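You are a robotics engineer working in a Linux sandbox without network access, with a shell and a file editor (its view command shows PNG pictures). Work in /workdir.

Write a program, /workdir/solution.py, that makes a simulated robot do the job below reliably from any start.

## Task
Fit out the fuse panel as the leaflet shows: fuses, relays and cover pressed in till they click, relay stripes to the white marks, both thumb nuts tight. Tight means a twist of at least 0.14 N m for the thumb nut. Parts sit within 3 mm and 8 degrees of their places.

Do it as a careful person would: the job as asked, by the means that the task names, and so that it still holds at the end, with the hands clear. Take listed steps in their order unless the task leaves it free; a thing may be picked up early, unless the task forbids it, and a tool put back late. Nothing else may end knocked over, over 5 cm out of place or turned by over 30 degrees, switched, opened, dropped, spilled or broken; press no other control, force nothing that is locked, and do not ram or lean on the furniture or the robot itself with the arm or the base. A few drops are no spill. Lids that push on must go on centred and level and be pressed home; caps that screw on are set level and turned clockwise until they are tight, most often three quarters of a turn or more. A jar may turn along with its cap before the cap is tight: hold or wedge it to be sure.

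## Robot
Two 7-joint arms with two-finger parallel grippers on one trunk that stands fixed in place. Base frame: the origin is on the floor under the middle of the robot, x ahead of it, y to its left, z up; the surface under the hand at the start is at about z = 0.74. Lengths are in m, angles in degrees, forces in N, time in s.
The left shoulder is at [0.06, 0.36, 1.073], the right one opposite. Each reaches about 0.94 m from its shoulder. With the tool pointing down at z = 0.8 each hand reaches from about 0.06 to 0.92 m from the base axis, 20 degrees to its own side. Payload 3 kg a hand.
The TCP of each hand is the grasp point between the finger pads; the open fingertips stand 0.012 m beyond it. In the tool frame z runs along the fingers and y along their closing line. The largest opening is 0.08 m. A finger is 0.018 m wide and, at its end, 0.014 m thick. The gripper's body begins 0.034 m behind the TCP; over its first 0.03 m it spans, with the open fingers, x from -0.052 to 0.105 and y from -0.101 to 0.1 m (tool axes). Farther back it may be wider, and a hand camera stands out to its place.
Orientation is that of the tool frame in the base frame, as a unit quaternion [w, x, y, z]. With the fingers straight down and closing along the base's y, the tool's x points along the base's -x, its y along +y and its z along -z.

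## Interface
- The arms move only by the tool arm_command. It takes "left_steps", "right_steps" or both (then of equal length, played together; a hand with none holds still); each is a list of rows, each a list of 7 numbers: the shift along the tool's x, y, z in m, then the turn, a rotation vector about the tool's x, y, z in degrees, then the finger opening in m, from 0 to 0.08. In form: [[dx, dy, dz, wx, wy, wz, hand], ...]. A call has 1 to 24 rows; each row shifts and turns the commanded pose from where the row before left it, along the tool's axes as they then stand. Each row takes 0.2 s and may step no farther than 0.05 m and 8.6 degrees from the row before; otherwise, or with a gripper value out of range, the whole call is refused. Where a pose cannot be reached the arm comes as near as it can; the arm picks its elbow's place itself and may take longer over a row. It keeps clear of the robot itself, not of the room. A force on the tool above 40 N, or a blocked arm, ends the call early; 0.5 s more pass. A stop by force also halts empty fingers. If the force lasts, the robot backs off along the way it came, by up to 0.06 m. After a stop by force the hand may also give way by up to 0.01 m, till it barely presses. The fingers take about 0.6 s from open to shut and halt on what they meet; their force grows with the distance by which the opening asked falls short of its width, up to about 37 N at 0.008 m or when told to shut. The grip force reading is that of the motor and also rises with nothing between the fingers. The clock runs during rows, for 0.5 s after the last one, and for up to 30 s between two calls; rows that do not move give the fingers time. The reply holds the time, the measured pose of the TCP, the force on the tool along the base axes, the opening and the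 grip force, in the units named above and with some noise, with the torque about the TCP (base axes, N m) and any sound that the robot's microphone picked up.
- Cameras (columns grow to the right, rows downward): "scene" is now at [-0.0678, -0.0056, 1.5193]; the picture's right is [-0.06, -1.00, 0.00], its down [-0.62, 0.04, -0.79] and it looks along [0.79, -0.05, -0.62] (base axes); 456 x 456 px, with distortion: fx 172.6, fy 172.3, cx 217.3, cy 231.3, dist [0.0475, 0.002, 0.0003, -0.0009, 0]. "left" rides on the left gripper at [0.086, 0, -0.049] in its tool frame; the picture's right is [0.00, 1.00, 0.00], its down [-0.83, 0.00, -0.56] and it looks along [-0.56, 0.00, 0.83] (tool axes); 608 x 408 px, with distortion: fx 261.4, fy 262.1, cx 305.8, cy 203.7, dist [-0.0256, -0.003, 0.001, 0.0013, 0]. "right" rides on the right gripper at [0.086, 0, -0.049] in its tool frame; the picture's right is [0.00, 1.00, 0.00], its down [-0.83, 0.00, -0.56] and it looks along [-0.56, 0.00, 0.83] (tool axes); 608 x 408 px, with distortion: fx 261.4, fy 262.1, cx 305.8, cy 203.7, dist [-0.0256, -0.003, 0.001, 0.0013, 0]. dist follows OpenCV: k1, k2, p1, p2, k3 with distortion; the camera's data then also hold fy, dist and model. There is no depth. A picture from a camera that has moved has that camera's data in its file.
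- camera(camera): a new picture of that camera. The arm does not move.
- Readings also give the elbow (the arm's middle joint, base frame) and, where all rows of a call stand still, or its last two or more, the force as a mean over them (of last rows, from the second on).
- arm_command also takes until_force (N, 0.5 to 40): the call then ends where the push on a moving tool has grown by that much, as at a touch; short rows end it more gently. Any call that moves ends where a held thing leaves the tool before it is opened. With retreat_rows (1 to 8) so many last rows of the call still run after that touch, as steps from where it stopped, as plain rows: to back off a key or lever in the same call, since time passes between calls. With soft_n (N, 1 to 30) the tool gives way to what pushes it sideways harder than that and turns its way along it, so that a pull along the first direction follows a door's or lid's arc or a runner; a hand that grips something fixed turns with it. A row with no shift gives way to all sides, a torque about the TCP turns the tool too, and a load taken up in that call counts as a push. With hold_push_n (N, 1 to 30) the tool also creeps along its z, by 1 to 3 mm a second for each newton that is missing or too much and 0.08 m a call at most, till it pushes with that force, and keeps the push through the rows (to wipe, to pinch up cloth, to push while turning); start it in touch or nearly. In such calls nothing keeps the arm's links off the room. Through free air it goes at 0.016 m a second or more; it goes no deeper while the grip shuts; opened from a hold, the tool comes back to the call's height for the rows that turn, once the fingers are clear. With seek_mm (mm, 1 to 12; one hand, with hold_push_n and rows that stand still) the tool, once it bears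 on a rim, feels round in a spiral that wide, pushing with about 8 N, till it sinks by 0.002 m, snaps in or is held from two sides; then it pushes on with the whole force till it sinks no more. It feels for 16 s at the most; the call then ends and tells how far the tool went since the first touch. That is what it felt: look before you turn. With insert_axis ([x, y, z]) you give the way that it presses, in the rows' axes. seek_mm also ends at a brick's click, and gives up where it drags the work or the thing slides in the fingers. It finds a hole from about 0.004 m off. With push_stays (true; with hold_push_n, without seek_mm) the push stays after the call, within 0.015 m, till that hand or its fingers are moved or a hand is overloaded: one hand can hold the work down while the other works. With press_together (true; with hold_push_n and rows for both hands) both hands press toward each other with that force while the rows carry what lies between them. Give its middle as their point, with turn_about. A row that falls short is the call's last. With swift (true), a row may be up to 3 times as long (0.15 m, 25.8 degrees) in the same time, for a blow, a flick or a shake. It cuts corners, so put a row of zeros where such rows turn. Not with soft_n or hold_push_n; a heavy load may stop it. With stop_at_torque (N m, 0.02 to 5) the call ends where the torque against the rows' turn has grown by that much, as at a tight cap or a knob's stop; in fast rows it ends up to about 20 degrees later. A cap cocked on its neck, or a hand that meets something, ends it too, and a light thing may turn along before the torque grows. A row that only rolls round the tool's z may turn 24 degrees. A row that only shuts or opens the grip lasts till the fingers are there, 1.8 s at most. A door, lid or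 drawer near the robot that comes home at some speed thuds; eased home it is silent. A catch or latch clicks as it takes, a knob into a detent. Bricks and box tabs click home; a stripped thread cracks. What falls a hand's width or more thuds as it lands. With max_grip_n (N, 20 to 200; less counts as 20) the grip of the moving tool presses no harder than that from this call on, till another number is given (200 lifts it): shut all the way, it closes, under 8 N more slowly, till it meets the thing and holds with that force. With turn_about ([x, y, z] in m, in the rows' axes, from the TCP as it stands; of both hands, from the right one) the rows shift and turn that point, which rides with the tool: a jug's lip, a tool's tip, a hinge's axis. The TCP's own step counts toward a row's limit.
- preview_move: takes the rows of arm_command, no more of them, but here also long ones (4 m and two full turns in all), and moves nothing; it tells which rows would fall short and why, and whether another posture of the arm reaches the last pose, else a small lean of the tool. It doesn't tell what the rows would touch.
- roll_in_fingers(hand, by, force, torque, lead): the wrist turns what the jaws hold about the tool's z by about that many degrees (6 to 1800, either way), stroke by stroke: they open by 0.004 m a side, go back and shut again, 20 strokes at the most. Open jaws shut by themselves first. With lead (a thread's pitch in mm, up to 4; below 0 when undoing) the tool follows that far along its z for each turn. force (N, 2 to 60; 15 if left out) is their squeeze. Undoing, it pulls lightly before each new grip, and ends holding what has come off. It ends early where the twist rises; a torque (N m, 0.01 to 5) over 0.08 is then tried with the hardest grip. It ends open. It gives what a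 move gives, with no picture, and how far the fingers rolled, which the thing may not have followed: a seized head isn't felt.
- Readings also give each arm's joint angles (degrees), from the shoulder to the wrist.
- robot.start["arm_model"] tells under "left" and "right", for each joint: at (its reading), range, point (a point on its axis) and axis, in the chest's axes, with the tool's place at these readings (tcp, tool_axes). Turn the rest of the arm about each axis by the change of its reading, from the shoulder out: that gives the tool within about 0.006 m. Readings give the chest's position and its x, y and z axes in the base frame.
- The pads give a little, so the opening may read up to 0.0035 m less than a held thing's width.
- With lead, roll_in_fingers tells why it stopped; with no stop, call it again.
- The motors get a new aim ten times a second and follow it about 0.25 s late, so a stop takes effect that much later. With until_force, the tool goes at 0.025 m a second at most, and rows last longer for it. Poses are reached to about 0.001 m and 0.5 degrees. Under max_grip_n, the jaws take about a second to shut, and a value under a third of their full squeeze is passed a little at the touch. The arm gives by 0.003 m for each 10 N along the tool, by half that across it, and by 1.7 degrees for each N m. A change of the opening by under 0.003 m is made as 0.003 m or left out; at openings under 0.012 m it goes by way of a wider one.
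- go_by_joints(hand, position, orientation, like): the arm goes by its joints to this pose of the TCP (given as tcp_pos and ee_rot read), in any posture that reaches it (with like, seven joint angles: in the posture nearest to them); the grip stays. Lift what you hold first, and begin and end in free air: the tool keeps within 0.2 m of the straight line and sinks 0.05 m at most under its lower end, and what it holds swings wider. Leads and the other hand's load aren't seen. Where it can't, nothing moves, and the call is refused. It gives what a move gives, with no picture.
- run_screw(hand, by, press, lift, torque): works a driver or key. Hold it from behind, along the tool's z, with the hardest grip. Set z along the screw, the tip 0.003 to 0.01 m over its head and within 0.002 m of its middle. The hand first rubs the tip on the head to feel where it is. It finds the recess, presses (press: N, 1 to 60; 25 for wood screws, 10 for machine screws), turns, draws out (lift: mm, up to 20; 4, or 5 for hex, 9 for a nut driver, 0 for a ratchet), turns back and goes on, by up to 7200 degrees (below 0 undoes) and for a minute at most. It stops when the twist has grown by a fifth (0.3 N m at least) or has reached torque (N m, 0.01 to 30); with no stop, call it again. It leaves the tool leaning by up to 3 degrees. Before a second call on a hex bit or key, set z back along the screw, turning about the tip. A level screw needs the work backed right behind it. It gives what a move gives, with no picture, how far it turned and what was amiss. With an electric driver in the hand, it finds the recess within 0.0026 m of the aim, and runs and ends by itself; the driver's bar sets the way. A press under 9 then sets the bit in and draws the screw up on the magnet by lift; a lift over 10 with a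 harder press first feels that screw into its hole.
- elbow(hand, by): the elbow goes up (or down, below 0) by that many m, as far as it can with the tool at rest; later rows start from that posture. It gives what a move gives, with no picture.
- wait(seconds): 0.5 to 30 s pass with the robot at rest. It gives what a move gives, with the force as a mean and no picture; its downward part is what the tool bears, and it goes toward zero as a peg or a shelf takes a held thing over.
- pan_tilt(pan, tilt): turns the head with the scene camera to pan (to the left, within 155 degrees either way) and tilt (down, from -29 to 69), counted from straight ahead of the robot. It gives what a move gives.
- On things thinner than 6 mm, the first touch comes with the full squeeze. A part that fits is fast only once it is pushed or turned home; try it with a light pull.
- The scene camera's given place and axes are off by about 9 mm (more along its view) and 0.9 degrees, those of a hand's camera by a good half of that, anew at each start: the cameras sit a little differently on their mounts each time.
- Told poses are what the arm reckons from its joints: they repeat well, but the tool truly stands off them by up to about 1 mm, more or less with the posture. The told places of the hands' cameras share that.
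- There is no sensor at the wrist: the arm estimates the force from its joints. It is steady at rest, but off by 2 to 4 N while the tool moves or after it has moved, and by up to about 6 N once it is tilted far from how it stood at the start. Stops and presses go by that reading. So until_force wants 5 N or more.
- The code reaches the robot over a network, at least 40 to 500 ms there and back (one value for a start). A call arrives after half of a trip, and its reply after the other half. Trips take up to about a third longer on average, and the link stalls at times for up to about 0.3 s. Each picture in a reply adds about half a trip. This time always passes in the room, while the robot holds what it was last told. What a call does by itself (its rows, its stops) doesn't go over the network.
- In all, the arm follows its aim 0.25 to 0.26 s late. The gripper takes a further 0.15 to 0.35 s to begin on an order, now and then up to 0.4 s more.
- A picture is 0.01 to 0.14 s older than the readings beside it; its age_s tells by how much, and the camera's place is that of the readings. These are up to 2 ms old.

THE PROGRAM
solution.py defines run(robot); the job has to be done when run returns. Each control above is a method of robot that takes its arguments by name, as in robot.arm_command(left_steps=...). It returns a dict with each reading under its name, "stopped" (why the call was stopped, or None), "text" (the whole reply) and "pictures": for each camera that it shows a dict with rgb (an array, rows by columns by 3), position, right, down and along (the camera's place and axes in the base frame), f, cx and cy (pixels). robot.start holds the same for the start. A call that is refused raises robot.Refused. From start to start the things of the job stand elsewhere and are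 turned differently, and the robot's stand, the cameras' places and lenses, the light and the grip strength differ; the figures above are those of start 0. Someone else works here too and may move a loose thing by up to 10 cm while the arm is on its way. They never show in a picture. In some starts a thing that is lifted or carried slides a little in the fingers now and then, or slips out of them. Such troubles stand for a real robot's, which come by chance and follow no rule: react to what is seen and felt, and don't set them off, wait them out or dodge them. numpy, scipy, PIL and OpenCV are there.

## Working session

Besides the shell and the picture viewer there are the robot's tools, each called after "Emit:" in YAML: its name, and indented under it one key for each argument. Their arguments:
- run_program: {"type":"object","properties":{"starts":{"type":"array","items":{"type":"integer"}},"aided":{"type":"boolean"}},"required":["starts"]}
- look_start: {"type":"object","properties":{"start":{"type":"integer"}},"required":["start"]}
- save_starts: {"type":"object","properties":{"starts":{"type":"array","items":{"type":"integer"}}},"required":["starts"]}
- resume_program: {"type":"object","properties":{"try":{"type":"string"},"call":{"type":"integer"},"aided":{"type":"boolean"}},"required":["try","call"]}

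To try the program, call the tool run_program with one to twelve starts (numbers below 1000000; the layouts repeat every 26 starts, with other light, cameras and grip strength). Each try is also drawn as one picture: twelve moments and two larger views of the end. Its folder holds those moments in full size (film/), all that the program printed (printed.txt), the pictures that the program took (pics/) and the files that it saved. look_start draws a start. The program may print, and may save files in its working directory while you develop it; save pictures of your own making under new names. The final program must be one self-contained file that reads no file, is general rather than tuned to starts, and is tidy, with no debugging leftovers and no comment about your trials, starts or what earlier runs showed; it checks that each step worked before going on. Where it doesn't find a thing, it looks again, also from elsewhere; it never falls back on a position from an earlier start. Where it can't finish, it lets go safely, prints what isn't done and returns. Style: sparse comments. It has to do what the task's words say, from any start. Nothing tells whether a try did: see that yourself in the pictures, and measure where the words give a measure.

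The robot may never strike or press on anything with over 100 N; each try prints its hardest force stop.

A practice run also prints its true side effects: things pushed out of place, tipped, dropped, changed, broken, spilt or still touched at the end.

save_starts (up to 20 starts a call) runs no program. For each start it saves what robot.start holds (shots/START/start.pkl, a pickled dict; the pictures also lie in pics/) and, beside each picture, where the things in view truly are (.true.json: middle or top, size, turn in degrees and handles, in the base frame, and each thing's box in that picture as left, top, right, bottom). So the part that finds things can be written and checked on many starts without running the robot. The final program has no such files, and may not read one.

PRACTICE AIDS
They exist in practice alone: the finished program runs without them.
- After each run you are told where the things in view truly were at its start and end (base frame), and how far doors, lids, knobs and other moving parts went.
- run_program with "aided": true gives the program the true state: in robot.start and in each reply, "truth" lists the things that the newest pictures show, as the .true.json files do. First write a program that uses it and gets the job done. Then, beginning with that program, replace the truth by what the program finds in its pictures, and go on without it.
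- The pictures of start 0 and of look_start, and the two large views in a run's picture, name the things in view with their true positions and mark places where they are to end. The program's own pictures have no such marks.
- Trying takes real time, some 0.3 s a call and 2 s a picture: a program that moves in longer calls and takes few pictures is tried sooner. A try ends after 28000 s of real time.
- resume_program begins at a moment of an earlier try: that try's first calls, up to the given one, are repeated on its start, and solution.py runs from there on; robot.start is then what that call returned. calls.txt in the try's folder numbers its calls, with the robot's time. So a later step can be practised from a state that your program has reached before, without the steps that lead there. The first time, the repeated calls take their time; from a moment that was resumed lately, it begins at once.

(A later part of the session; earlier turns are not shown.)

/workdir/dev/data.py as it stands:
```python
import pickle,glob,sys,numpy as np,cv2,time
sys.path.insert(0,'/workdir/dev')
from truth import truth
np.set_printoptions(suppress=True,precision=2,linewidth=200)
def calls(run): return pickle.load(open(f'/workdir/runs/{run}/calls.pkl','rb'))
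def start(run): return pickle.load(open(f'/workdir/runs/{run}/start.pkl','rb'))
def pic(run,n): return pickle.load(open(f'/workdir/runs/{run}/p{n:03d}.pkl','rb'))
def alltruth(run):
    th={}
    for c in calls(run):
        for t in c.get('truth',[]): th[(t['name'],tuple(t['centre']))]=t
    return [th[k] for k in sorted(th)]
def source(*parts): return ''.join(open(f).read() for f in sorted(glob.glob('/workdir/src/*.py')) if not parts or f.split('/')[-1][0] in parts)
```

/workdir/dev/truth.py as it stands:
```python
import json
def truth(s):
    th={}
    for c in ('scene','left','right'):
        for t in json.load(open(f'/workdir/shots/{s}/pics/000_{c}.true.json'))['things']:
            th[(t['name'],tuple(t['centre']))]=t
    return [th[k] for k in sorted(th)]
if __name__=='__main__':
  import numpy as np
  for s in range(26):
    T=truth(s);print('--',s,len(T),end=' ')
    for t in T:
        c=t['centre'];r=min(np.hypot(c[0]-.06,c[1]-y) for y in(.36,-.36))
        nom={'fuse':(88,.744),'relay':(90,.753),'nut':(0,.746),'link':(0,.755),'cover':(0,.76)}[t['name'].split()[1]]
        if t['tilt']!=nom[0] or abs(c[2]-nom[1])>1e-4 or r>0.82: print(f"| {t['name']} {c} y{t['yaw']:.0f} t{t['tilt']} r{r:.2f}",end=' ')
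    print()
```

```bash
cd /workdir && sed -n 1505,1530p solution.py && sed -n 1860,2017p solution.py
```

```text
    return shift(point - distance * camera[..., :3, 2] - spot(camera)) @ downward(yaw, pitch)


# ---------------------------------------------------------------- the job

TABLE = 0.74
CRUISE = 0.88
FINGERTIP = 12.3 * MM
GIVE = 0.7 * MM  # of the arm, for each newton
NUT_WIDTH = 19.5 * MM
THREAD = 2200  # degrees that run a nut down its stud, with some to spare
MEETING = np.array([0.48, 0, 0.87])
# Camera shots for the left arm, mirrored for the right: x, y, distance, yaw, pitch.
WIDE_SHOTS = [[(0.54, 0.14, 0.36, 0, -20), (0.62, 0.42, 0.36, 0, -20), (0.76, 0.27, 0.33, -90, -25)],
              [(0.42, 0.12, 0.32, -40, -15), (0.50, 0.45, 0.34, 30, -15), (0.80, 0.42, 0.32, -20, -10)],
              [(0.40, 0.30, 0.34, -90, -25), (0.66, 0.55, 0.34, 60, -15), (0.78, 0.10, 0.32, -70, -20)]]
PANEL_SHOTS = [(0.26, -100, 8), (0.28, -150, -30), (0.26, 10, 8)]
NUDGES = np.array([(0, 0, 0), (1, 0, 0), (-1, 0, 0), (0, 0.6, 0), (0, -0.6, 0), (2, 0, 0), (-2, 0, 0),
                   (0.5, 0.6, 0), (-0.5, -0.6, 0), (0.5, -0.6, 0), (-0.5, 0.6, 0)])


class Job:
    def __init__(self, robot):
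        state, self.sounds = dict(robot.start), set()
        self.arms = [Arm(robot, side, state, self.sounds) for side in ('left', 'right')]
        self.bench = Bench(None, TABLE)

    def lay_link(self, arm, seat):
        next(self.offers(arm, seat))
        part = self.release(arm, 0.012, 0.035)
        self.press_home(arm, seat)
        return part

    def screw_on(self, arm, seat):
        """Turn the nut onto its stud till it stands a light pull, then run it down."""
        for _ in self.offers(arm, seat):
            centre = spot(arm.load.pose)
            axis = carry(arm.pose, centre)
            arm.roll(min(arm.free_roll(arm.joints)[1], 270), 12, hold_push_n=5, turn_about=[*centre[:2], 0])
            self.check_load(arm)
            start = arm.height
            arm.rise(0.009, step=0.002, until_force=7)
            if arm.height - start < 5 * MM:
                part = self.release(arm, 0.008, 0)
                self.screw_down(arm, seat, axis)
                return part

    def screw_down(self, arm, seat, axis):
        """Strokes with a light grip, which slips on a seated nut; then slow ones with the full grip, by torque."""
        def stroke(squeeze, degrees, step, **options):
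            """A fresh hold and a turn; how far it went, and whether it was stopped."""
            arm.roll(-min(arm.free_roll(arm.joints)[0], degrees + 5), 22)
            arm.move(shift(centre) @ downward(heading(-arm.pose[:3, 0])))
            arm.grip(0, max_grip_n=squeeze)
            start, holding = arm.pose, abs(arm.width - NUT_WIDTH) < 4 * MM
            stopped = holding and arm.roll(min(arm.free_roll(arm.joints)[1], degrees), step, **options)
            arm.grip(NUT_WIDTH + 0.009)
            if not holding:
                arm.rise(0.04)
                raise Setback('the nut is not on its stud')
            return (heading((inverse(start) @ arm.pose)[:3, 0]) + 10) % 360 - 10, stopped

        centre = np.r_[axis[:2], spot(self.bench.panel @ seat.pose)[2] + 7 * MM]
        turned = 0
        for _ in range(20):
            turned += stroke(24, 280, 14)[0]
            if turned > THREAD and all(stroke(200, 30, 2.5, stop_at_torque=0.24)[1] for _ in range(2)):
                arm.rise(0.04)
                if abs(self.prod(arm, seat)) < 2 * MM:
                    return
                arm.grip(NUT_WIDTH + 0.009)
        raise Setback('it did not screw down tight')

    def stand_over(self, seat):
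        arm, tool = self.planner.stance(seat)
        self.bring(arm, shift(HOVER * Z) @ tool)
        return arm

    def finish(self, seat):
        """Press or screw home a part that is thought to stand on its seat already; whether that worked."""
        bench = self.bench
        for part in bench.of_kind(seat.kind):
            if seat.bears(inverse(bench.panel) @ part.pose):
                with contextlib.suppress(Setback):
                    arm = self.stand_over(seat)
                    if seat.kind is THUMB_NUT:
                        self.prod(arm, seat)
                        arm.grip(NUT_WIDTH + 0.009)
                        self.screw_down(arm, seat, spot(bench.panel @ seat.pose))
                    else:
                        self.press_home(arm, seat)
                    bench.forget(part)
                    return True
        return False

    def fit(self, seat):
        if self.finish(seat):
            return True
        planner, part = self.planner, self.find(seat.kind)
        if self.finish(seat):
            return True
        arm = self.take(part, seat)
        if arm is None:
            return False
        if planner.seating(arm, arm.load, seat) is None and planner.can_finish(arm, arm.load, seat):
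            arm = self.hand_over(arm)
        if planner.seating(arm, arm.load, seat) is None:
            self.lay_down(arm)
            return False
        fitting = {MAIN_LINK: self.lay_link, THUMB_NUT: self.screw_on}.get(seat.kind, self.press_in)
        self.bench.forget(fitting(arm, seat))
        return True

    def recheck(self):
        """Feel which of the fitted parts has come out again."""
        for seat in SEATS:
            if seat not in self.todo and seat.kind.family in ('fuse', 'relay'):
                with contextlib.suppress(Setback):
                    if self.prod(self.stand_over(seat), seat, 34) < -2 * MM:
                        self.todo.append(seat)
        self.sounds.clear()
        self.take_note()

    def take_note(self):
        self.todo.sort(key=SEATS.index)
        self.bench.fitted = [Part(seat.kind, self.bench.panel @ seat.pose) for seat in SEATS if seat not in self.todo]

    def fit_next(self):
        if 'pop' in self.sounds:
            self.recheck()
        if not self.fit(self.todo[0]):
            return False
        self.todo, self.failed_grips, self.failed_sidings = self.todo[1:], [], []
        self.sounds.discard('click')
        self.take_note()
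        return True

    def put_aside(self, part):
        if (part := self.inspect(part)) and (arm := self.take(part)):
            self.lay_down(arm)

    def make_room(self):
        """Move a part that could not be reached later; whether there is none left."""
        part = next(filter(self.planner.crowded, self.bench.loose), None)
        if part:
            self.put_aside(part)
        return part is None

    def stand_down(self):
        """Put down what is held and take the hands away."""
        for arm in sorted(self.arms, key=lambda arm: arm.load is not None):
            for _ in range(3):
                with contextlib.suppress(Setback):
                    self.check_load(arm)
                    if arm.load:
                        self.lay_down(arm)
                with contextlib.suppress(Setback):
                    self.park(arm)

    def persist(self, step, attempts):
        """Try the step till it reports success."""
        for _ in range(attempts):
            try:
                if step() is not False:
                    return True
            except Setback:
                self.stand_down()
        return False

    def carry_out(self):
        if not self.persist(self.survey, 3):
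            return
        self.persist(self.make_room, 14)
        while self.todo:
            if not self.persist(self.fit_next, 20):
                return


def run(robot):
    job = Job(robot)
    with contextlib.suppress(Missing):
        job.carry_out()
    job.stand_down()
    print('Not done: ' + ', '.join(seat.name for seat in job.todo) if job.todo else 'The panel is fitted out.')
```

```bash
cd /workdir && grep -n "stop_at_torque" runs/028_start105/trace.txt | cut -c1-420 | head -40
```

```text
1089:[784]   arm_co r 12 0.0 {'stop_at_torque': 0.24} t 1469.8 [0.6887, -0.0668, 0.7875] F [2.8, 0.7, 0.3] Mz 0.01 w 0.0187 q [51, 53, -31, 90, 34, 47, 48]  stopped in row 7 (right hand): the torque grew by the amount asked; the commanded pose is now the measured one
1094:[789]   arm_co r 12 0.0 {'stop_at_torque': 0.24} t 1479.0 [0.6887, -0.0666, 0.7881] F [3.3, 3.8, -0.3] Mz 0.08 w 0.0191 q [50, 53, -30, 90, 33, 47, 43]  
1104:[799]   arm_co r 12 0.0 {'stop_at_torque': 0.24} t 1499.3 [0.6886, -0.0667, 0.7882] F [4.9, 0.1, 0.7] Mz 0.09 w 0.0187 q [50, 53, -29, 89, 32, 47, 51]  stopped in row 8 (right hand): the torque grew by the amount asked; the commanded pose is now the measured one
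1109:[804]   arm_co r 12 0.0 {'stop_at_torque': 0.24} t 1505.5 [0.6884, -0.0672, 0.788] F [2.8, 0.6, 0.5] Mz 0.17 w 0.0199 q [44, 50, -23, 90, 26, 45, 21]  stopped in row 3 (right hand): the torque grew by the amount asked; the commanded pose is now the measured one
1271:[933]   arm_co r 12 0.0 {'stop_at_torque': 0.24} t 1765.0 [0.7409, -0.067, 0.7878] F [5.0, 0.1, -0.5] Mz -0.08 w 0.0187 q [44, 61, -30, 74, 32, 54, 44]  stopped in row 3 (right hand): the torque grew by the amount asked; the commanded pose is now the measured one
1276:[938]   arm_co r 12 0.0 {'stop_at_torque': 0.24} t 1774.4 [0.7405, -0.067, 0.7868] F [3.0, 0.2, 1.3] Mz -0.02 w 0.0191 q [43, 60, -28, 74, 30, 53, 40]  
1286:[948]   arm_co r 12 0.0 {'stop_at_torque': 0.24} t 1793.0 [0.7404, -0.0666, 0.7872] F [4.5, 0.7, 0.6] Mz 0.08 w 0.0187 q [43, 60, -28, 74, 31, 53, 44]  stopped in row 3 (right hand): the torque grew by the amount asked; the commanded pose is now the measured one
1291:[953]   arm_co r 12 0.0 {'stop_at_torque': 0.24} t 1801.5 [0.7397, -0.0662, 0.7873] F [2.7, 3.2, 0.5] Mz 0.03 w 0.0191 q [42, 60, -26, 74, 29, 53, 40]  
1301:[963]   arm_co r 12 0.0 {'stop_at_torque': 0.24} t 1820.7 [0.7406, -0.0669, 0.7876] F [2.0, -1.7, 0.3] Mz 0.14 w 0.0187 q [42, 60, -26, 74, 29, 53, 46]  stopped in row 4 (right hand): the torque grew by the amount asked; the commanded pose is now the measured one
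1306:[968]   arm_co r 12 0.0 {'stop_at_torque': 0.24} t 1829.9 [0.7408, -0.0672, 0.7879] F [2.5, 2.9, 0.4] Mz 0.05 w 0.0191 q [41, 59, -25, 74, 27, 52, 42]  
1316:[978]   arm_co r 12 0.0 {'stop_at_torque': 0.24} t 1849.6 [0.7408, -0.0672, 0.7882] F [2.9, 1.9, -1.2] Mz 0.06 w 0.0187 q [40, 59, -23, 74, 26, 52, 46]  stopped in row 4 (right hand): the torque grew by the amount asked; the commanded pose is now the measured one
1321:[983]   arm_co r 12 0.0 {'stop_at_torque': 0.24} t 1856.1 [0.7407, -0.0669, 0.788] F [1.8, 0.4, 0.7] Mz 0.19 w 0.0199 q [36, 58, -17, 74, 18, 51, 15]  stopped in row 2 (right hand): the torque grew by the amount asked; the commanded pose is now the measured one
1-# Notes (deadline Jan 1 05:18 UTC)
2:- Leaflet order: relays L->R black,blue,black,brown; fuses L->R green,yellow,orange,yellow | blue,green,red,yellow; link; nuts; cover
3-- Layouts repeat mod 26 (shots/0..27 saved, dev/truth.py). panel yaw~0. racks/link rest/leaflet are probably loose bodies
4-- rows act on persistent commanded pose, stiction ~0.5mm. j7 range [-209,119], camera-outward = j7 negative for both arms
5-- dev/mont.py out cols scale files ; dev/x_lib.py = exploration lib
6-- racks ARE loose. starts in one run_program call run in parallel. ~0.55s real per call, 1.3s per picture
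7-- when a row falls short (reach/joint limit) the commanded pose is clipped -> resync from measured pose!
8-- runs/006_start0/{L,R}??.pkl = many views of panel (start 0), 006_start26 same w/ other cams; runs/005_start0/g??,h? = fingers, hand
--
```

```bash
cd /workdir && cat dev/th.py; echo ------; cat dev/t7.py; echo ------; cat dev/log.py; echo -----; ls runs/028_start105 | head -20; sed -n 1075,1112p runs/028_start105/trace.txt | cut -c1-260
```

```text
"""th.py run name x y from to: truth history of the thing with that name nearest (x,y)"""
from data import *
run,name=sys.argv[1:3]; x,y,a,b=map(float,sys.argv[3:7]); last=None
for i,c in enumerate(calls(run)):
    ts=[t for t in c.get('truth',[]) if t['name']==name and np.hypot(t['centre'][0]-x,t['centre'][1]-y)<.09]
    if a<=i<=b and ts:
        t=min(ts,key=lambda t:np.hypot(t['centre'][0]-x,t['centre'][1]-y)); k=(t['centre'],t.get('tilt'),t.get('turn',t.get('turn_deg')))
        if k!=last: print(i+1,k); last=k
------
from data import *
for run in sorted(glob.glob('/workdir/runs/025_*')):
    run=run.split('/')[-1]; cs=calls(run); row=[]
    for i,c in enumerate(cs):
        if 'stop_at_torque' in c['args']:
            h='left' if 'left_steps' in c['args'] else 'right'
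            row.append(f"{abs(c[h+'_moment'][2]-cs[i-1][h+'_moment'][2]):.2f}{'*' if c['stopped'] else ''}")
    print(run,'snaps',sum('snap' in c['text'].partition('heard')[2] for c in cs),'other',{c['text'].partition('heard')[2].split('\n')[0][:20] for c in cs}-{'',': snap'},row)
print([c['stopped'] for c in cs if 'stop_at_torque' in c['args']][-1])
------


# ---- development logging (never part of the final program)
import pickle as _pickle, time as _time, traceback as _tb
class _Logged:
    def __init__(s, robot):
        s._r = robot; s.start = robot.start; s.Refused = robot.Refused; s.calls = []; s.n = 0; s.t = 0
        s.f = open('trace.txt', 'w'); s.t0 = _time.time()
        _pickle.dump(robot.start, open('start.pkl', 'wb'))
    def note(s, *a):
        print(f'[{len(s.calls)}]', *a, file=s.f, flush=True)
    def __getattr__(s, name):
        def call(**k):
            try:
                r = getattr(s._r, name)(**k)
            except s.Refused as e:
                s.note('REFUSED', name, str(e)[:300]); raise
            rec = {a: b for a, b in r.items() if a != 'pictures'}
            rec['call'] = name; rec['args'] = k
            if name == 'camera':
                p = dict(r['pictures'][k['camera']]); p.pop('rgb'); rec['picture'] = p; rec['n'] = s.n
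                _pickle.dump(r['pictures'][k['camera']], open(f'p{s.n:03d}.pkl', 'wb'))
                s.calls.append(rec); s.note('  picture', s.n, k['camera']); s.n += 1
            else:
                h = k.get('hand') or ('left' if 'left_steps' in k else 'right')
                txt = ' | '.join(l for l in r['text'].split('\n') if not l.startswith(('left_', 'right_', 'chest', 'head', 'time_s', 'left joints', 'right joints', 'stops so far')))
                rows = k.get(h + '_steps', [])
                opt = {a: b for a, b in k.items() if not a.endswith('_steps') and a not in ('hand', 'position', 'orientation', 'like')}
                s.calls.append(rec)
                s.note(' ', name[:6], h[0], len(rows), rows[-1][6] if rows else '', opt or '', 't', r.get('time_s'), r.get(h + '_tcp_pos'), 'F', r.get(h + '_force'), 'Mz', r.get(h + '_moment', [0] * 3)[2], 'w', r.get(h + '_grip_width'),
                       'q', [round(v) for v in r.get(h + '_joint angles', [])], ('like ' + str([round(v) for v in k['like']])) if 'like' in k else '', txt.replace('the commanded pose now lies on the row','').replace('the force on the tool changed by as much as was asked','FORCE')[:200])
            return r
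        return call
_run = run
def run(robot):
    global _LOG
    _LOG = _Logged(robot)
    try:
        _hooks(_LOG) if '_hooks' in globals() else None
        _run(_LOG)
        _LOG.finish() if '_hooks' in globals() else None
    except Exception:
        _LOG.note(_tb.format_exc()); print(_tb.format_exc()[-900:]); _LOG.dump() if '_hooks' in globals() else None
    finally:
        _LOG.note('real', round(_time.time() - _LOG.t0), 'cpu', round(_time.process_time()))
        _pickle.dump(_LOG.calls, open('calls.pkl', 'wb')); _LOG.f.close()
-----
calls.pkl
calls.txt
dev.pkl
film
film.png
p000.pkl
p001.pkl
p002.pkl
p003.pkl
p004.pkl
p005.pkl
p006.pkl
p007.pkl
p008.pkl
p009.pkl
p010.pkl
p011.pkl
p012.pkl
p013.pkl
p014.pkl
[770]   arm_co r 1 0.028499999999999998  t 1439.2 [0.6888, -0.0672, 0.787] F [1.9, 0.5, 0.6] Mz 0.13 w 0.0281 q [53, 55, -34, 89, 38, 48, 69]  
[771]   arm_co r 12 0.028499999999999998  t 1442.4 [0.6891, -0.0677, 0.7867] F [1.6, 1.6, -0.6] Mz 0.09 w 0.0281 q [16, 48, 11, 91, -12, 42, -159]  
[772]   arm_co r 1 0.028499999999999998  t 1443.5 [0.6882, -0.067, 0.7888] F [2.2, 0.9, -1.2] Mz 0.13 w 0.0281 q [16, 48, 11, 91, -12, 43, -158]  
[773]   arm_co r 1 0.0 {'max_grip_n': 24} t 1445.1 [0.6881, -0.0671, 0.7888] F [2.1, 0.8, -1.1] Mz 0.15 w 0.0191 q [16, 48, 11, 91, -12, 43, -158]  
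[774]   arm_co r 19 0.0  t 1449.7 [0.6887, -0.0664, 0.7891] F [3.4, 3.4, -1.1] Mz 0.2 w 0.0203 q [54, 55, -35, 89, 39, 49, 68]  
[775]   arm_co r 1 0.028499999999999998  t 1451.1 [0.6876, -0.0674, 0.7886] F [1.9, 1.0, -0.5] Mz 0.11 w 0.0281 q [54, 55, -35, 89, 39, 49, 68]  
[776]   arm_co r 12 0.028499999999999998  t 1454.4 [0.6878, -0.067, 0.7889] F [1.1, 0.1, 0.6] Mz 0.1 w 0.0281 q [16, 48, 10, 91, -11, 42, -159]  
[777]   arm_co r 1 0.028499999999999998  t 1455.4 [0.688, -0.0677, 0.7875] F [2.7, -1.1, 0.1] Mz 0.08 w 0.0281 q [16, 48, 10, 91, -11, 43, -158]  
[778]   arm_co r 1 0.0 {'max_grip_n': 24} t 1457.0 [0.6879, -0.0672, 0.7875] F [2.6, 0.1, 0.7] Mz -0.04 w 0.0195 q [17, 48, 10, 91, -11, 42, -158]  
[779]   arm_co r 19 0.0  t 1461.9 [0.6896, -0.0677, 0.7878] F [6.7, 3.1, 0.0] Mz 0.08 w 0.0203 q [54, 55, -36, 89, 39, 49, 68]  
[780]   arm_co r 1 0.028499999999999998  t 1463.6 [0.6882, -0.0679, 0.7868] F [3.5, 0.0, 0.2] Mz 0.12 w 0.0281 q [54, 55, -36, 89, 40, 49, 68]  
[781]   arm_co r 2 0.028499999999999998  t 1464.8 [0.6878, -0.0679, 0.7877] F [2.4, -1.0, -0.5] Mz 0.1 w 0.0281 q [50, 53, -30, 90, 32, 47, 36]  
[782]   arm_co r 1 0.028499999999999998  t 1465.9 [0.6888, -0.0668, 0.7874] F [3.1, 0.1, -0.4] Mz -0.04 w 0.0281 q [50, 52, -29, 90, 33, 46, 36]  
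[783]   arm_co r 1 0.0 {'max_grip_n': 200} t 1467.3 [0.6888, -0.0669, 0.7875] F [2.8, 0.2, -0.2] Mz -0.1 w 0.0199 q [50, 52, -29, 90, 33, 46, 36]  
[784]   arm_co r 12 0.0 {'stop_at_torque': 0.24} t 1469.8 [0.6887, -0.0668, 0.7875] F [2.8, 0.7, 0.3] Mz 0.01 w 0.0187 q [51, 53, -31, 90, 34, 47, 48]  stopped in row 7 (right hand): the torque grew by the amount asked; the commanded pose is now the measured o
[785]   arm_co r 1 0.028499999999999998  t 1471.2 [0.6887, -0.0668, 0.7875] F [2.2, 0.4, 0.3] Mz 0.11 w 0.0289 q [51, 53, -31, 90, 34, 47, 48]  
[786]   arm_co r 2 0.028499999999999998  t 1472.5 [0.6887, -0.0668, 0.7877] F [2.6, 0.6, -0.6] Mz 0.08 w 0.0289 q [46, 51, -24, 90, 27, 45, 16]  
[787]   arm_co r 1 0.028499999999999998  t 1473.5 [0.6888, -0.0669, 0.7879] F [4.8, 1.7, 0.1] Mz 0.12 w 0.0289 q [46, 51, -25, 90, 27, 45, 16]  
[788]   arm_co r 1 0.0 {'max_grip_n': 200} t 1474.9 [0.6883, -0.0669, 0.7879] F [2.9, 2.0, 0.5] Mz 0.12 w 0.0195 q [46, 51, -24, 90, 27, 45, 16]  
[789]   arm_co r 12 0.0 {'stop_at_torque': 0.24} t 1479.0 [0.6887, -0.0666, 0.7881] F [3.3, 3.8, -0.3] Mz 0.08 w 0.0191 q [50, 53, -30, 90, 33, 47, 43]  
[790]   arm_co r 1 0.028499999999999998  t 1480.8 [0.6887, -0.0667, 0.788] F [2.3, 0.4, -0.3] Mz 0.1 w 0.0281 q [50, 53, -30, 90, 33, 47, 44]  
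[791]   arm_co r 11 0.028499999999999998  t 1484.0 [0.6884, -0.0677, 0.7879] F [2.9, 0.8, -0.5] Mz 0.04 w 0.0281 q [15, 48, 12, 91, -13, 42, -160]  
[792]   arm_co r 1 0.028499999999999998  t 1485.1 [0.6885, -0.0672, 0.788] F [1.6, 0.7, -0.2] Mz 0.1 w 0.0281 q [14, 48, 12, 90, -13, 43, -160]  
[793]   arm_co r 1 0.0 {'max_grip_n': 24} t 1486.5 [0.6884, -0.0672, 0.7879] F [1.7, 0.9, -0.3] Mz 0.05 w 0.0199 q [14, 48, 12, 90, -13, 43, -160]  
[794]   arm_co r 19 0.0  t 1491.1 [0.6886, -0.0664, 0.7879] F [8.1, 1.8, -1.2] Mz 0.21 w 0.0203 q [53, 54, -34, 89, 37, 48, 68]  
[795]   arm_co r 1 0.028499999999999998  t 1493.2 [0.6886, -0.0664, 0.7879] F [3.4, -1.4, -1.2] Mz 0.09 w 0.0281 q [53, 54, -34, 89, 37, 48, 68]  
[796]   arm_co r 2 0.028499999999999998  t 1494.4 [0.6881, -0.0668, 0.7871] F [2.4, -0.2, 0.4] Mz 0.02 w 0.0281 q [48, 52, -27, 90, 30, 46, 36]  
[797]   arm_co r 1 0.028499999999999998  t 1495.5 [0.688, -0.0677, 0.7881] F [5.5, -0.7, -0.3] Mz 0.07 w 0.0281 q [48, 52, -27, 90, 30, 46, 37]  
[798]   arm_co r 1 0.0 {'max_grip_n': 200} t 1496.9 [0.6886, -0.0668, 0.7882] F [6.2, 1.8, -1.5] Mz -0.01 w 0.0199 q [48, 52, -27, 90, 30, 46, 37]  
[799]   arm_co r 12 0.0 {'stop_at_torque': 0.24} t 1499.3 [0.6886, -0.0667, 0.7882] F [4.9, 0.1, 0.7] Mz 0.09 w 0.0187 q [50, 53, -29, 89, 32, 47, 51]  stopped in row 8 (right hand): the torque grew by the amount asked; the commanded pose is now the measured o
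[800]   arm_co r 1 0.028499999999999998  t 1500.7 [0.6886, -0.0667, 0.7882] F [3.5, -0.1, 0.7] Mz 0.13 w 0.0289 q [50, 53, -29, 89, 32, 47, 51]  
[801]   arm_co r 2 0.028499999999999998  t 1501.9 [0.6886, -0.0664, 0.7881] F [2.1, -1.1, -0.6] Mz 0.12 w 0.0289 q [44, 51, -23, 90, 25, 45, 20]  
[802]   arm_co r 1 0.028499999999999998  t 1503.0 [0.6882, -0.0676, 0.7879] F [1.7, -2.3, 0.3] Mz 0.14 w 0.0289 q [44, 50, -23, 90, 26, 45, 20]  
[803]   arm_co r 1 0.0 {'max_grip_n': 200} t 1504.2 [0.6883, -0.0672, 0.788] F [3.1, 0.1, 0.8] Mz 0.23 w 0.0199 q [44, 50, -23, 90, 26, 45, 20]  
[804]   arm_co r 12 0.0 {'stop_at_torque': 0.24} t 1505.5 [0.6884, -0.0672, 0.788] F [2.8, 0.6, 0.5] Mz 0.17 w 0.0199 q [44, 50, -23, 90, 26, 45, 21]  stopped in row 3 (right hand): the torque grew by the amount asked; the commanded pose is now the measured on
[805]   arm_co r 1 0.028499999999999998  t 1507.2 [0.6884, -0.0672, 0.788] F [2.7, -0.6, 0.2] Mz 0.06 w 0.0289 q [44, 50, -23, 90, 26, 45, 21]  
[806]   arm_co r 2 0.028499999999999998  t 1508.4 [0.688, -0.0676, 0.8287] F [1.9, 0.3, 0.3] Mz 0.05 w 0.0289 q [45, 46, -24, 92, 24, 48, 22]  
[806] >> prod right thumb nut 1
```

```bash
cd /workdir && cat src/b_arm.py
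```

```text
# ---------------------------------------------------------------- arms

SOUNDS = {'snap': 'click', 'click': 'click', 'pop': 'pop'}


class Chain:
    """Joint model of one arm."""

    EASY = np.radians([10, 30, 0, 110, 0, 50, -45])
    STRAIN = np.array([0.3, 0, 1.0, 0, 0.25, 0, 0.02])

    def __init__(self, start, side):
        model = start['arm_model'][side]
        chest = frame(np.transpose(start['chest axes']), start['chest position'])
        self.zero = np.radians(model['at'])
        self.low, self.high = np.radians(np.array(model['range']) + [8, -8]).T
        self.low[3] = np.radians(40)
        self.axes = unit(np.array(model['axis'])) @ chest[:3, :3].T
        self.points = carry(chest, model['point'])
        self.tool = chest @ spin(rotation_vector(frame(np.transpose(model['tool_axes']))))
        self.tool[:3, 3] = carry(chest, model['tcp'])
        self.skew = np.cross(np.eye(3), self.axes[:, None])
        self.sign, self.refused = np.sign(self.points[1, 1]), []

    def forward(self, q):
        rotation, origin = np.eye(3), np.zeros((len(q), 3))
        axes, points = np.empty((2, len(q), 7, 3))
        angle = (q - self.zero)[..., None, None]
        steps = np.eye(3) + np.sin(angle) * self.skew + (1 - np.cos(angle)) * (self.skew @ self.skew)
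        for i, point in enumerate(self.points):
            axes[:, i], points[:, i] = rotation @ self.axes[i], rotation @ point + origin
            rotation = rotation @ steps[:, i]
            origin = points[:, i] - rotation @ point
        return frame(rotation, origin) @ self.tool, axes, points

    def descend(self, goals, q, rounds=40):
        for i in range(rounds):
            tool, axes, points = self.forward(q)
            miss = np.hstack([3 * (spot(goals) - spot(tool)), rotation_vector(goals @ inverse(tool))])
            slope = np.concatenate([3 * np.cross(axes, spot(tool)[:, None] - points), axes], -1)
            ease = self.STRAIN * (self.EASY - q)
            ease += 3 * (np.maximum(self.low + 0.45 - q, 0) - np.maximum(q - self.high + 0.45, 0))
            ease *= 0.3 * (i < rounds - 8)
            normal = np.swapaxes(slope, 1, 2) @ slope + 0.002 * np.eye(6)
            rest = miss[..., None] - np.swapaxes(slope, 1, 2) @ ease[..., None]
            step = ease + (slope @ np.linalg.solve(normal, rest))[..., 0]
            q = np.clip(q + step / np.maximum(1, np.abs(step).max(1, keepdims=True) / 0.4), self.low, self.high)
        distance, angle = apart(goals, self.forward(q)[0])
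        cramp = np.maximum(0.45 - np.minimum(q - self.low, self.high - q), 0)
        strain = (self.STRAIN * (q - self.EASY) ** 2 + 3 * cramp ** 2).sum(1)
        return q, np.where((distance < MM) & (angle < 0.5), strain, np.inf)

    def solve(self, goals):
        """The easiest posture for each goal and its strain, infinite where out of reach."""
        goals = goals.reshape(-1, 4, 4)
        seeds = np.tile(self.EASY, (len(goals), 2, 1))
        seeds[..., 6] = np.radians([-130, 40])
        q, strain = self.descend(np.repeat(goals, 2, 0), seeds.reshape(-1, 7))
        best = 2 * np.arange(len(goals)) + strain.reshape(-1, 2).argmin(1)
        across = np.maximum(-self.sign * spot(goals)[:, 1] - 0.3 * spot(goals)[:, 0], 0)
        strain = np.where(across < 0.1, strain[best] + (across / 0.06) ** 2, np.inf)
        for pose in self.refused:
            distance, angle = apart(goals, pose)
            strain[(distance < 0.03) & (angle < 35)] = np.inf
        return q[best], strain


class Arm:
    def __init__(self, robot, side, state, sounds):
        self.robot, self.side, self.state, self.sounds = robot, side, state, sounds
        self.sign = 1 if side == 'left' else -1
        self.chain = Chain(robot.start, side)
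        self.camera = Camera(robot.start['pictures'][side], self.pose)
        self.opening = min(self.width, 0.08)
        self.load = None

    @property
    def pose(self):
        w, x, y, z = self.state[self.side + '_ee_rot']
        return frame(Rotation.from_quat([x, y, z, w]).as_matrix(), self.state[self.side + '_tcp_pos'])

    @property
    def height(self):
        return self.state[self.side + '_tcp_pos'][2]

    @property
    def joints(self):
        return np.radians(self.state[self.side + '_joint angles'])

    @property
    def width(self):
        return self.state[self.side + '_grip_width']

    def free_roll(self, joints):
        """How many degrees the wrist can roll back and on, about the tool's z, from that posture."""
        tool, axes, _ = self.chain.forward(joints[None])
        room = np.degrees([joints[6] - self.chain.low[6], self.chain.high[6] - joints[6]]) - 15
        return room if axes[0, 6] @ tool[0, :3, 2] > 0 else room[::-1]

    def note(self, reply):
        """Take in the readings and sounds; why the call stopped early, if it did."""
        self.state.update(reply)
        heard = reply['text'].partition('heard')[2]
        self.sounds.update(sound for word, sound in SOUNDS.items() if word in heard)
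        return reply['stopped']

    def play(self, steps, **options):
        """Run steps in the tool's axes (m, degrees); returns why they stopped early, if they did."""
        rows = [[*map(float, step), float(self.opening)] for step in steps]
        for i in range(0, len(rows), 24):
            try:
                reply = self.robot.arm_command(**{self.side + '_steps': rows[i:i + 24]}, **options)
            except self.robot.Refused as refusal:
                raise Setback('the move was refused') from refusal
            if stopped := self.note(reply):
                return stopped

    def move(self, goal, step=0.03, rest=0, **options):
        """Straight to the goal; returns why it stopped early, if it did."""
        way = inverse(self.pose) @ goal
        twist = rotation_vector(way)
        count = int(max(1, np.ceil(length(spot(way)) / step), np.ceil(np.degrees(length(twist)) / 8)))
        steps = [[*spin(twist * i / count)[:3, :3].T @ spot(way) / count, *np.degrees(twist) / count]
                 for i in range(count)]
        return self.play(steps + [np.zeros(6)] * rest, **options)

    def rise(self, height, **options):
        return self.move(shift(height * Z) @ self.pose, **options)

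    def roll(self, degrees, step, **options):
        count = int(np.ceil(abs(degrees) / step))
        return self.play([[0, 0, 0, 0, 0, degrees / count]] * count, **options)

    def settle(self, goal, **options):
        """Down to the goal in two moves; the second makes up for what the first has missed."""
        halfway = shift(max(self.height - spot(goal)[2], 0) / 2 * Z) @ goal
        return self.move(halfway, step=0.012, **options) or self.move(goal, step=0.006, **options)

    def swing(self, goal, posture):
        x, y, z, w = Rotation.from_matrix(goal[:3, :3]).as_quat().tolist()
        try:
            return not self.note(self.robot.go_by_joints(
                hand=self.side, position=spot(goal).tolist(), orientation=[w, x, y, z],
                like=np.degrees(posture).tolist()))
        except self.robot.Refused:
            return False

    def grip(self, opening, **options):
        self.opening = min(opening, 0.08)
        self.play([np.zeros(6)], **options)

    def holds(self):
        return self.load is not None and abs(self.width + MM - self.load.width) < 4 * MM

    def look(self):
        self.play([np.zeros(6)])
        return View(self.robot.camera(camera=self.side)['pictures'][self.side], self.camera, self.width)
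```

```bash
cd /workdir/dev && cat > t8.py <<'E'
from data import *
cs=calls('028_start105')
print([t for t in cs[800].get('truth',[])][:30])
print(cs[803]['text'])
for i in range(745,806):
    c=cs[i]
    print(i+1,c['call'],[(t['name'],t['centre'],t.get('turn')) for t in c.get('truth',[]) if 'nut' in t['name']])
E
./py t8.py | cut -c1-1500; tail -40 ../runs/028_start105/printed.txt; ls ../runs/028_start105 | grep -v '^p[0-9]'
```

```text
[{'name': 'copper link', 'centre': [0.715, -0.066, 0.77], 'size': [0.02, 0.076, 0.003], 'yaw': -91.0, 'tilt': 0, 'foot_top_z': [0.769, 0.772]}, {'name': 'green fuse', 'centre': [0.68, 0.042, 0.779], 'size': [0.009, 0.029, 0.034], 'yaw': 90.0, 'tilt': 0, 'foot_top_z': [0.762, 0.796]}, {'name': 'yellow fuse', 'centre': [0.68, -0.002, 0.779], 'size': [0.009, 0.029, 0.034], 'yaw': 90.0, 'tilt': 0, 'foot_top_z': [0.762, 0.796]}, {'name': 'yellow fuse', 'centre': [0.68, 0.13, 0.779], 'size': [0.009, 0.029, 0.034], 'yaw': -90.0, 'tilt': 0, 'foot_top_z': [0.762, 0.796]}, {'name': 'blue fuse', 'centre': [0.68, 0.064, 0.779], 'size': [0.009, 0.029, 0.034], 'yaw': 90.0, 'tilt': 0, 'foot_top_z': [0.762, 0.796]}, {'name': 'green fuse', 'centre': [0.68, 0.152, 0.779], 'size': [0.009, 0.029, 0.034], 'yaw': 90.0, 'tilt': 0, 'foot_top_z': [0.762, 0.796]}, {'name': 'red fuse', 'centre': [0.681, 0.02, 0.779], 'size': [0.009, 0.029, 0.034], 'yaw': -90.0, 'tilt': 0, 'foot_top_z': [0.762, 0.796]}, {'name': 'yellow fuse', 'centre': [0.681, 0.086, 0.779], 'size': [0.009, 0.029, 0.034], 'yaw': 90.0, 'tilt': 0, 'foot_top_z': [0.762, 0.796]}, {'name': 'black relay', 'centre': [0.758, 0.053, 0.778], 'size': [0.026, 0.026, 0.036], 'yaw': -90.0, 'tilt': 0, 'foot_top_z': [0.76, 0.796]}, {'name': 'blue relay', 'centre': [0.758, 0.103, 0.778], 'size': [0.026, 0.026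, 0.036], 'yaw': -90.0, 'tilt': 0, 'foot_top_z': [0.76, 0.796]}, {'name': 'black relay', 'centre': [0.758, 0.153, 0.778], 'size': [0.026, 0.026, 0
time_s: 1505.5
left_tcp_pos: [0.4202, 0.4199, 1.0201]
left_ee_rot: [-0.001, 0.0, 1.0, 0.001]
left_force: [-0.3, -0.2, 2.6]
left_moment: [0.04, -0.03, -0.17]
left_grip_width: 0.0441
left_grip_force: 0.2
left_joint angles: [-5.4, -29.0, -4.0, 155.4, -2.5, 53.6, -7.4]
left_elbow: [-0.021, 0.3579, 1.389]
right_tcp_pos: [0.6884, -0.0672, 0.788]
right_ee_rot: [-0.002, 0.094, 0.996, 0.001]
right_force: [2.8, 0.6, 0.5]
right_moment: [0.17, 0.18, 0.17]
right_grip_width: 0.0199
right_grip_force: 29.0
right_joint angles: [44.3, 50.5, -22.9, 90.0, 25.5, 44.8, 21.4]
right_elbow: [0.2909, -0.1791, 1.2149]
right joints allow a turn about the tool's z of: [110.0, -270.0]
chest position: [0.0003, -0.0001, 1.073]
chest axes: [[1.0, 0.0, 0.0], [0.0, 1.0, -0.0001], [0.0, 0.0001, 1.0]]
head pan, tilt: [1.0, 46.5]
stopped in row 3 (right hand): the torque grew by the amount asked; the commanded pose is now the measured one
746 arm_command [('thumb nut', [0.55, -0.012, 0.75], None), ('thumb nut', [0.689, -0.067, 0.782], None)]
747 arm_command [('thumb nut', [0.55, -0.012, 0.75], None), ('thumb nut', [0.689, -0.067, 0.782], None)]
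748 arm_command [('thumb nut', [0.55, -0.012, 0.75], None), ('thumb nut', [0.689, -0.067, 0.782], None)]
749 arm_command [('thumb nut', [0.55, -0.012, 0.75], None), ('thumb nut', [0.689, -0.067, 0.782], None)]
750 arm_command [('thumb nut', [0.55, -0.012, 0.75], None), ('thumb nut', [0.689, -0.067, 0.782], None)]
751 arm_command [('thumb nut', [0.55, -0.012, 0.75], None), ('thumb nut', [0.689, -0.067, 0.782], None)]
752 arm_command [('thumb nut', [0.55, -0.012, 0.75], None), ('thumb nut', [0.689, -0.067, 0.782], None)]
753 arm_command [('thumb nut', [0.55, -0.012, 0.75], None), ('thumb nut', [0.689, -0.067, 0.782], None)]
754 arm_command [('thumb nut', [0.55, -0.012, 0.75], None), ('thumb nut', [0.689, -0.067, 0.781], None)]
755 arm_command [('thumb nut', [0.55, -0.012, 0.75], None), ('thumb nut', [0.689, -0.067, 0.781], None)]
756 arm_command [('thumb nut', [0.55, -0.012, 0.75], None), ('thumb nut', [0.689, -0.067, 0.781], None)]
757 arm_command [('thumb nut', [0.55, -0.012, 0.75], None), ('thumb nut', [0.689, -0.067, 0.781], None)]
758 arm_command [('thumb nut', [0.55, -0.012, 0.75], None), ('thumb nut', [0.689, -0.067, 0.781], None)]
759 arm_command [('thumb nut', [0.55, -0.012, 0.75], None), ('thumb nut', [0.689, -0.067, 0.78], None)]
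760 arm_command [('thumb nut', [0.55, -0.012, 0.75], None), ('thumb nut', [0.689, -0.067, 0.78], None)]
761 arm_command [('thumb nut', [0.55, -0.012, 0.75], None), ('thumb nut', [0.689, -0.067, 0.78], None)]
762 arm_command [('thumb nut', [0.55, -0.012, 0.75], None), ('thumb nut', [0.689, -0.067, 0.78], None)]
763 arm_command [('thumb nut', [0.55, -0.012, 0.75], None), ('thumb nut', [0.689, -0.067, 0.78], None)]
764 arm_command [('thumb nut', [0.55, -0.012, 0.75], None), ('thumb nut', [0.689, -0.067, 0.779], None)]
765 arm_command [('thumb nut', [0.55, -0.012, 0.75], None), ('thumb nut', [0.689, -0.067, 0.779], None)]
766 arm_command [('thumb nut', [0.55, -0.012, 0.75], None), ('thumb nut', [0.689, -0.067, 0.779], None)]
767 arm_command [('thumb nut', [0.55, -0.012, 0.75], None), ('thumb nut', [0.689, -0.067, 0.779], None)]
768 arm_command [('thumb nut', [0.55, -0.012, 0.75], None), ('thumb nut', [0.689, -0.067, 0.779], None)]
769 arm_command [('thumb nut', [0.55, -0.012, 0.75], None), ('thumb nut', [0.689, -0.067, 0.779], None)]
770 arm_command [('thumb nut', [0.55, -0.012, 0.75], None), ('thumb nut', [0.689, -0.067, 0.779], None)]
771 arm_command [('thumb nut', [0.55, -0.012, 0.75], None), ('thumb nut', [0.689, -0.067, 0.779], None)]
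772 arm_command [('thumb nut', [0.55, -0.012, 0.75], None), ('thumb nut', [0.689, -0.067, 0.779], None)]
773 arm_command [('thumb nut', [0.55, -0.012, 0.75], None), ('thumb nut', [0.689, -0.067, 0.779], None)]
774 arm_command [('thumb nut', [0.55, -0.012, 0.75], None), ('thumb nut', [0.689, -0.067, 0.778], None)]
775 arm_command [('thumb nut', [0.55, -0.012, 0.75], None), ('thumb nut', [0.689, -0.067, 0.778], None)]
776 arm_command [('thumb nut', [0.55, -0.012, 0.75], None), ('thumb nut', [0.689, -0.067, 0.778], None)]
777 arm_command [('thumb nut', [0.55, -0.012, 0.75], None), ('thumb nut', [0.689, -0.067, 0.778], None)]
778 arm_command [('thumb nut', [0.55, -0.012, 0.75], None), ('thumb nut', [0.689, -0.067, 0.778], None)]
779 arm_command [('thumb nut', [0.55, -0.012, 0.75], None), ('thumb nut', [0.689, -0.067, 0.778], None)]
780 arm_command [('thumb nut', [0.55, -0.012, 0.75], None), ('thumb nut', [0.689, -0.067, 0.778], None)]
781 arm_command [('thumb nut', [0.55, -0.012, 0.75], None), ('thumb nut', [0.689, -0.067, 0.778], None)]
782 arm_command [('thumb nut', [0.55, -0.012, 0.75], None), ('thumb nut', [0.689, -0.067, 0.778], None)]
783 arm_command [('thumb nut', [0.55, -0.012, 0.75], None), ('thumb nut', [0.689, -0.067, 0.778], None)]
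784 arm_command [('thumb nut', [0.55, -0.012, 0.75], None), ('thumb nut', [0.689, -0.067, 0.778], None)]
785 arm_command [('thumb nut', [0.55, -0.012, 0.75], None), ('thumb nut', [0.689, -0.067, 0.778], None)]
786 arm_command [('thumb nut', [0.55, -0.012, 0.75], None), ('thumb nut', [0.689, -0.067, 0.778], None)]
787 arm_command [('thumb nut', [0.55, -0.012, 0.75], None), ('thumb nut', [0.689, -0.067, 0.778], None)]
788 arm_command [('thumb nut', [0.55, -0.012, 0.75], None), ('thumb nut', [0.689, -0.067, 0.778], None)]
789 arm_command [('thumb nut', [0.55, -0.012, 0.75], None), ('thumb nut', [0.689, -0.067, 0.778], None)]
790 arm_command [('thumb nut', [0.55, -0.012, 0.75], None), ('thumb nut', [0.689, -0.067, 0.778], None)]
791 arm_command [('thumb nut', [0.55, -0.012, 0.75], None), ('thumb nut', [0.689, -0.067, 0.778], None)]
792 arm_command [('thumb nut', [0.55, -0.012, 0.75], None), ('thumb nut', [0.689, -0.067, 0.778], None)]
793 arm_command [('thumb nut', [0.55, -0.012, 0.75], None), ('thumb nut', [0.689, -0.067, 0.778], None)]
794 arm_command [('thumb nut', [0.55, -0.012, 0.75], None), ('thumb nut', [0.689, -0.067, 0.778], None)]
795 arm_command [('thumb nut', [0.55, -0.012, 0.75], None), ('thumb nut', [0.689, -0.067, 0.778], None)]
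796 arm_command [('thumb nut', [0.55, -0.012, 0.75], None), ('thumb nut', [0.689, -0.067, 0.778], None)]
797 arm_command [('thumb nut', [0.55, -0.012, 0.75], None), ('thumb nut', [0.689, -0.067, 0.778], None)]
798 arm_command [('thumb nut', [0.55, -0.012, 0.75], None), ('thumb nut', [0.689, -0.067, 0.778], None)]
799 arm_command [('thumb nut', [0.55, -0.012, 0.75], None), ('thumb nut', [0.689, -0.067, 0.778], None)]
800 arm_command [('thumb nut', [0.55, -0.012, 0.75], None), ('thumb nut', [0.689, -0.067, 0.778], None)]
801 arm_command [('thumb nut', [0.55, -0.012, 0.75], None), ('thumb nut', [0.689, -0.067, 0.778], None)]
802 arm_command [('thumb nut', [0.55, -0.012, 0.75], None), ('thumb nut', [0.689, -0.067, 0.778], None)]
803 arm_command [('thumb nut', [0.55, -0.012, 0.75], None), ('thumb nut', [0.689, -0.067, 0.778], None)]
804 arm_command [('thumb nut', [0.55, -0.012, 0.75], None), ('thumb nut', [0.689, -0.067, 0.778], None)]
805 arm_command [('thumb nut', [0.55, -0.012, 0.75], None), ('thumb nut', [0.689, -0.067, 0.778], None)]
806 arm_command [('thumb nut', [0.55, -0.012, 0.75], None), ('thumb nut', [0.689, -0.067, 0.778], None)]
The panel is fitted out.
EV black relay 3@140 lay_down: it slipped out of the fingers; lay_; yellow fuse 2@324 hand_over: it slipped out of the fingers; lay_; lay_; yellow fuse 8@630 hand_over: it slipped out of the fingers; lay_; lay_
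calls.pkl
calls.txt
dev.pkl
film
film.png
pics
printed.txt
solution.py
start.pkl
trace.txt
```

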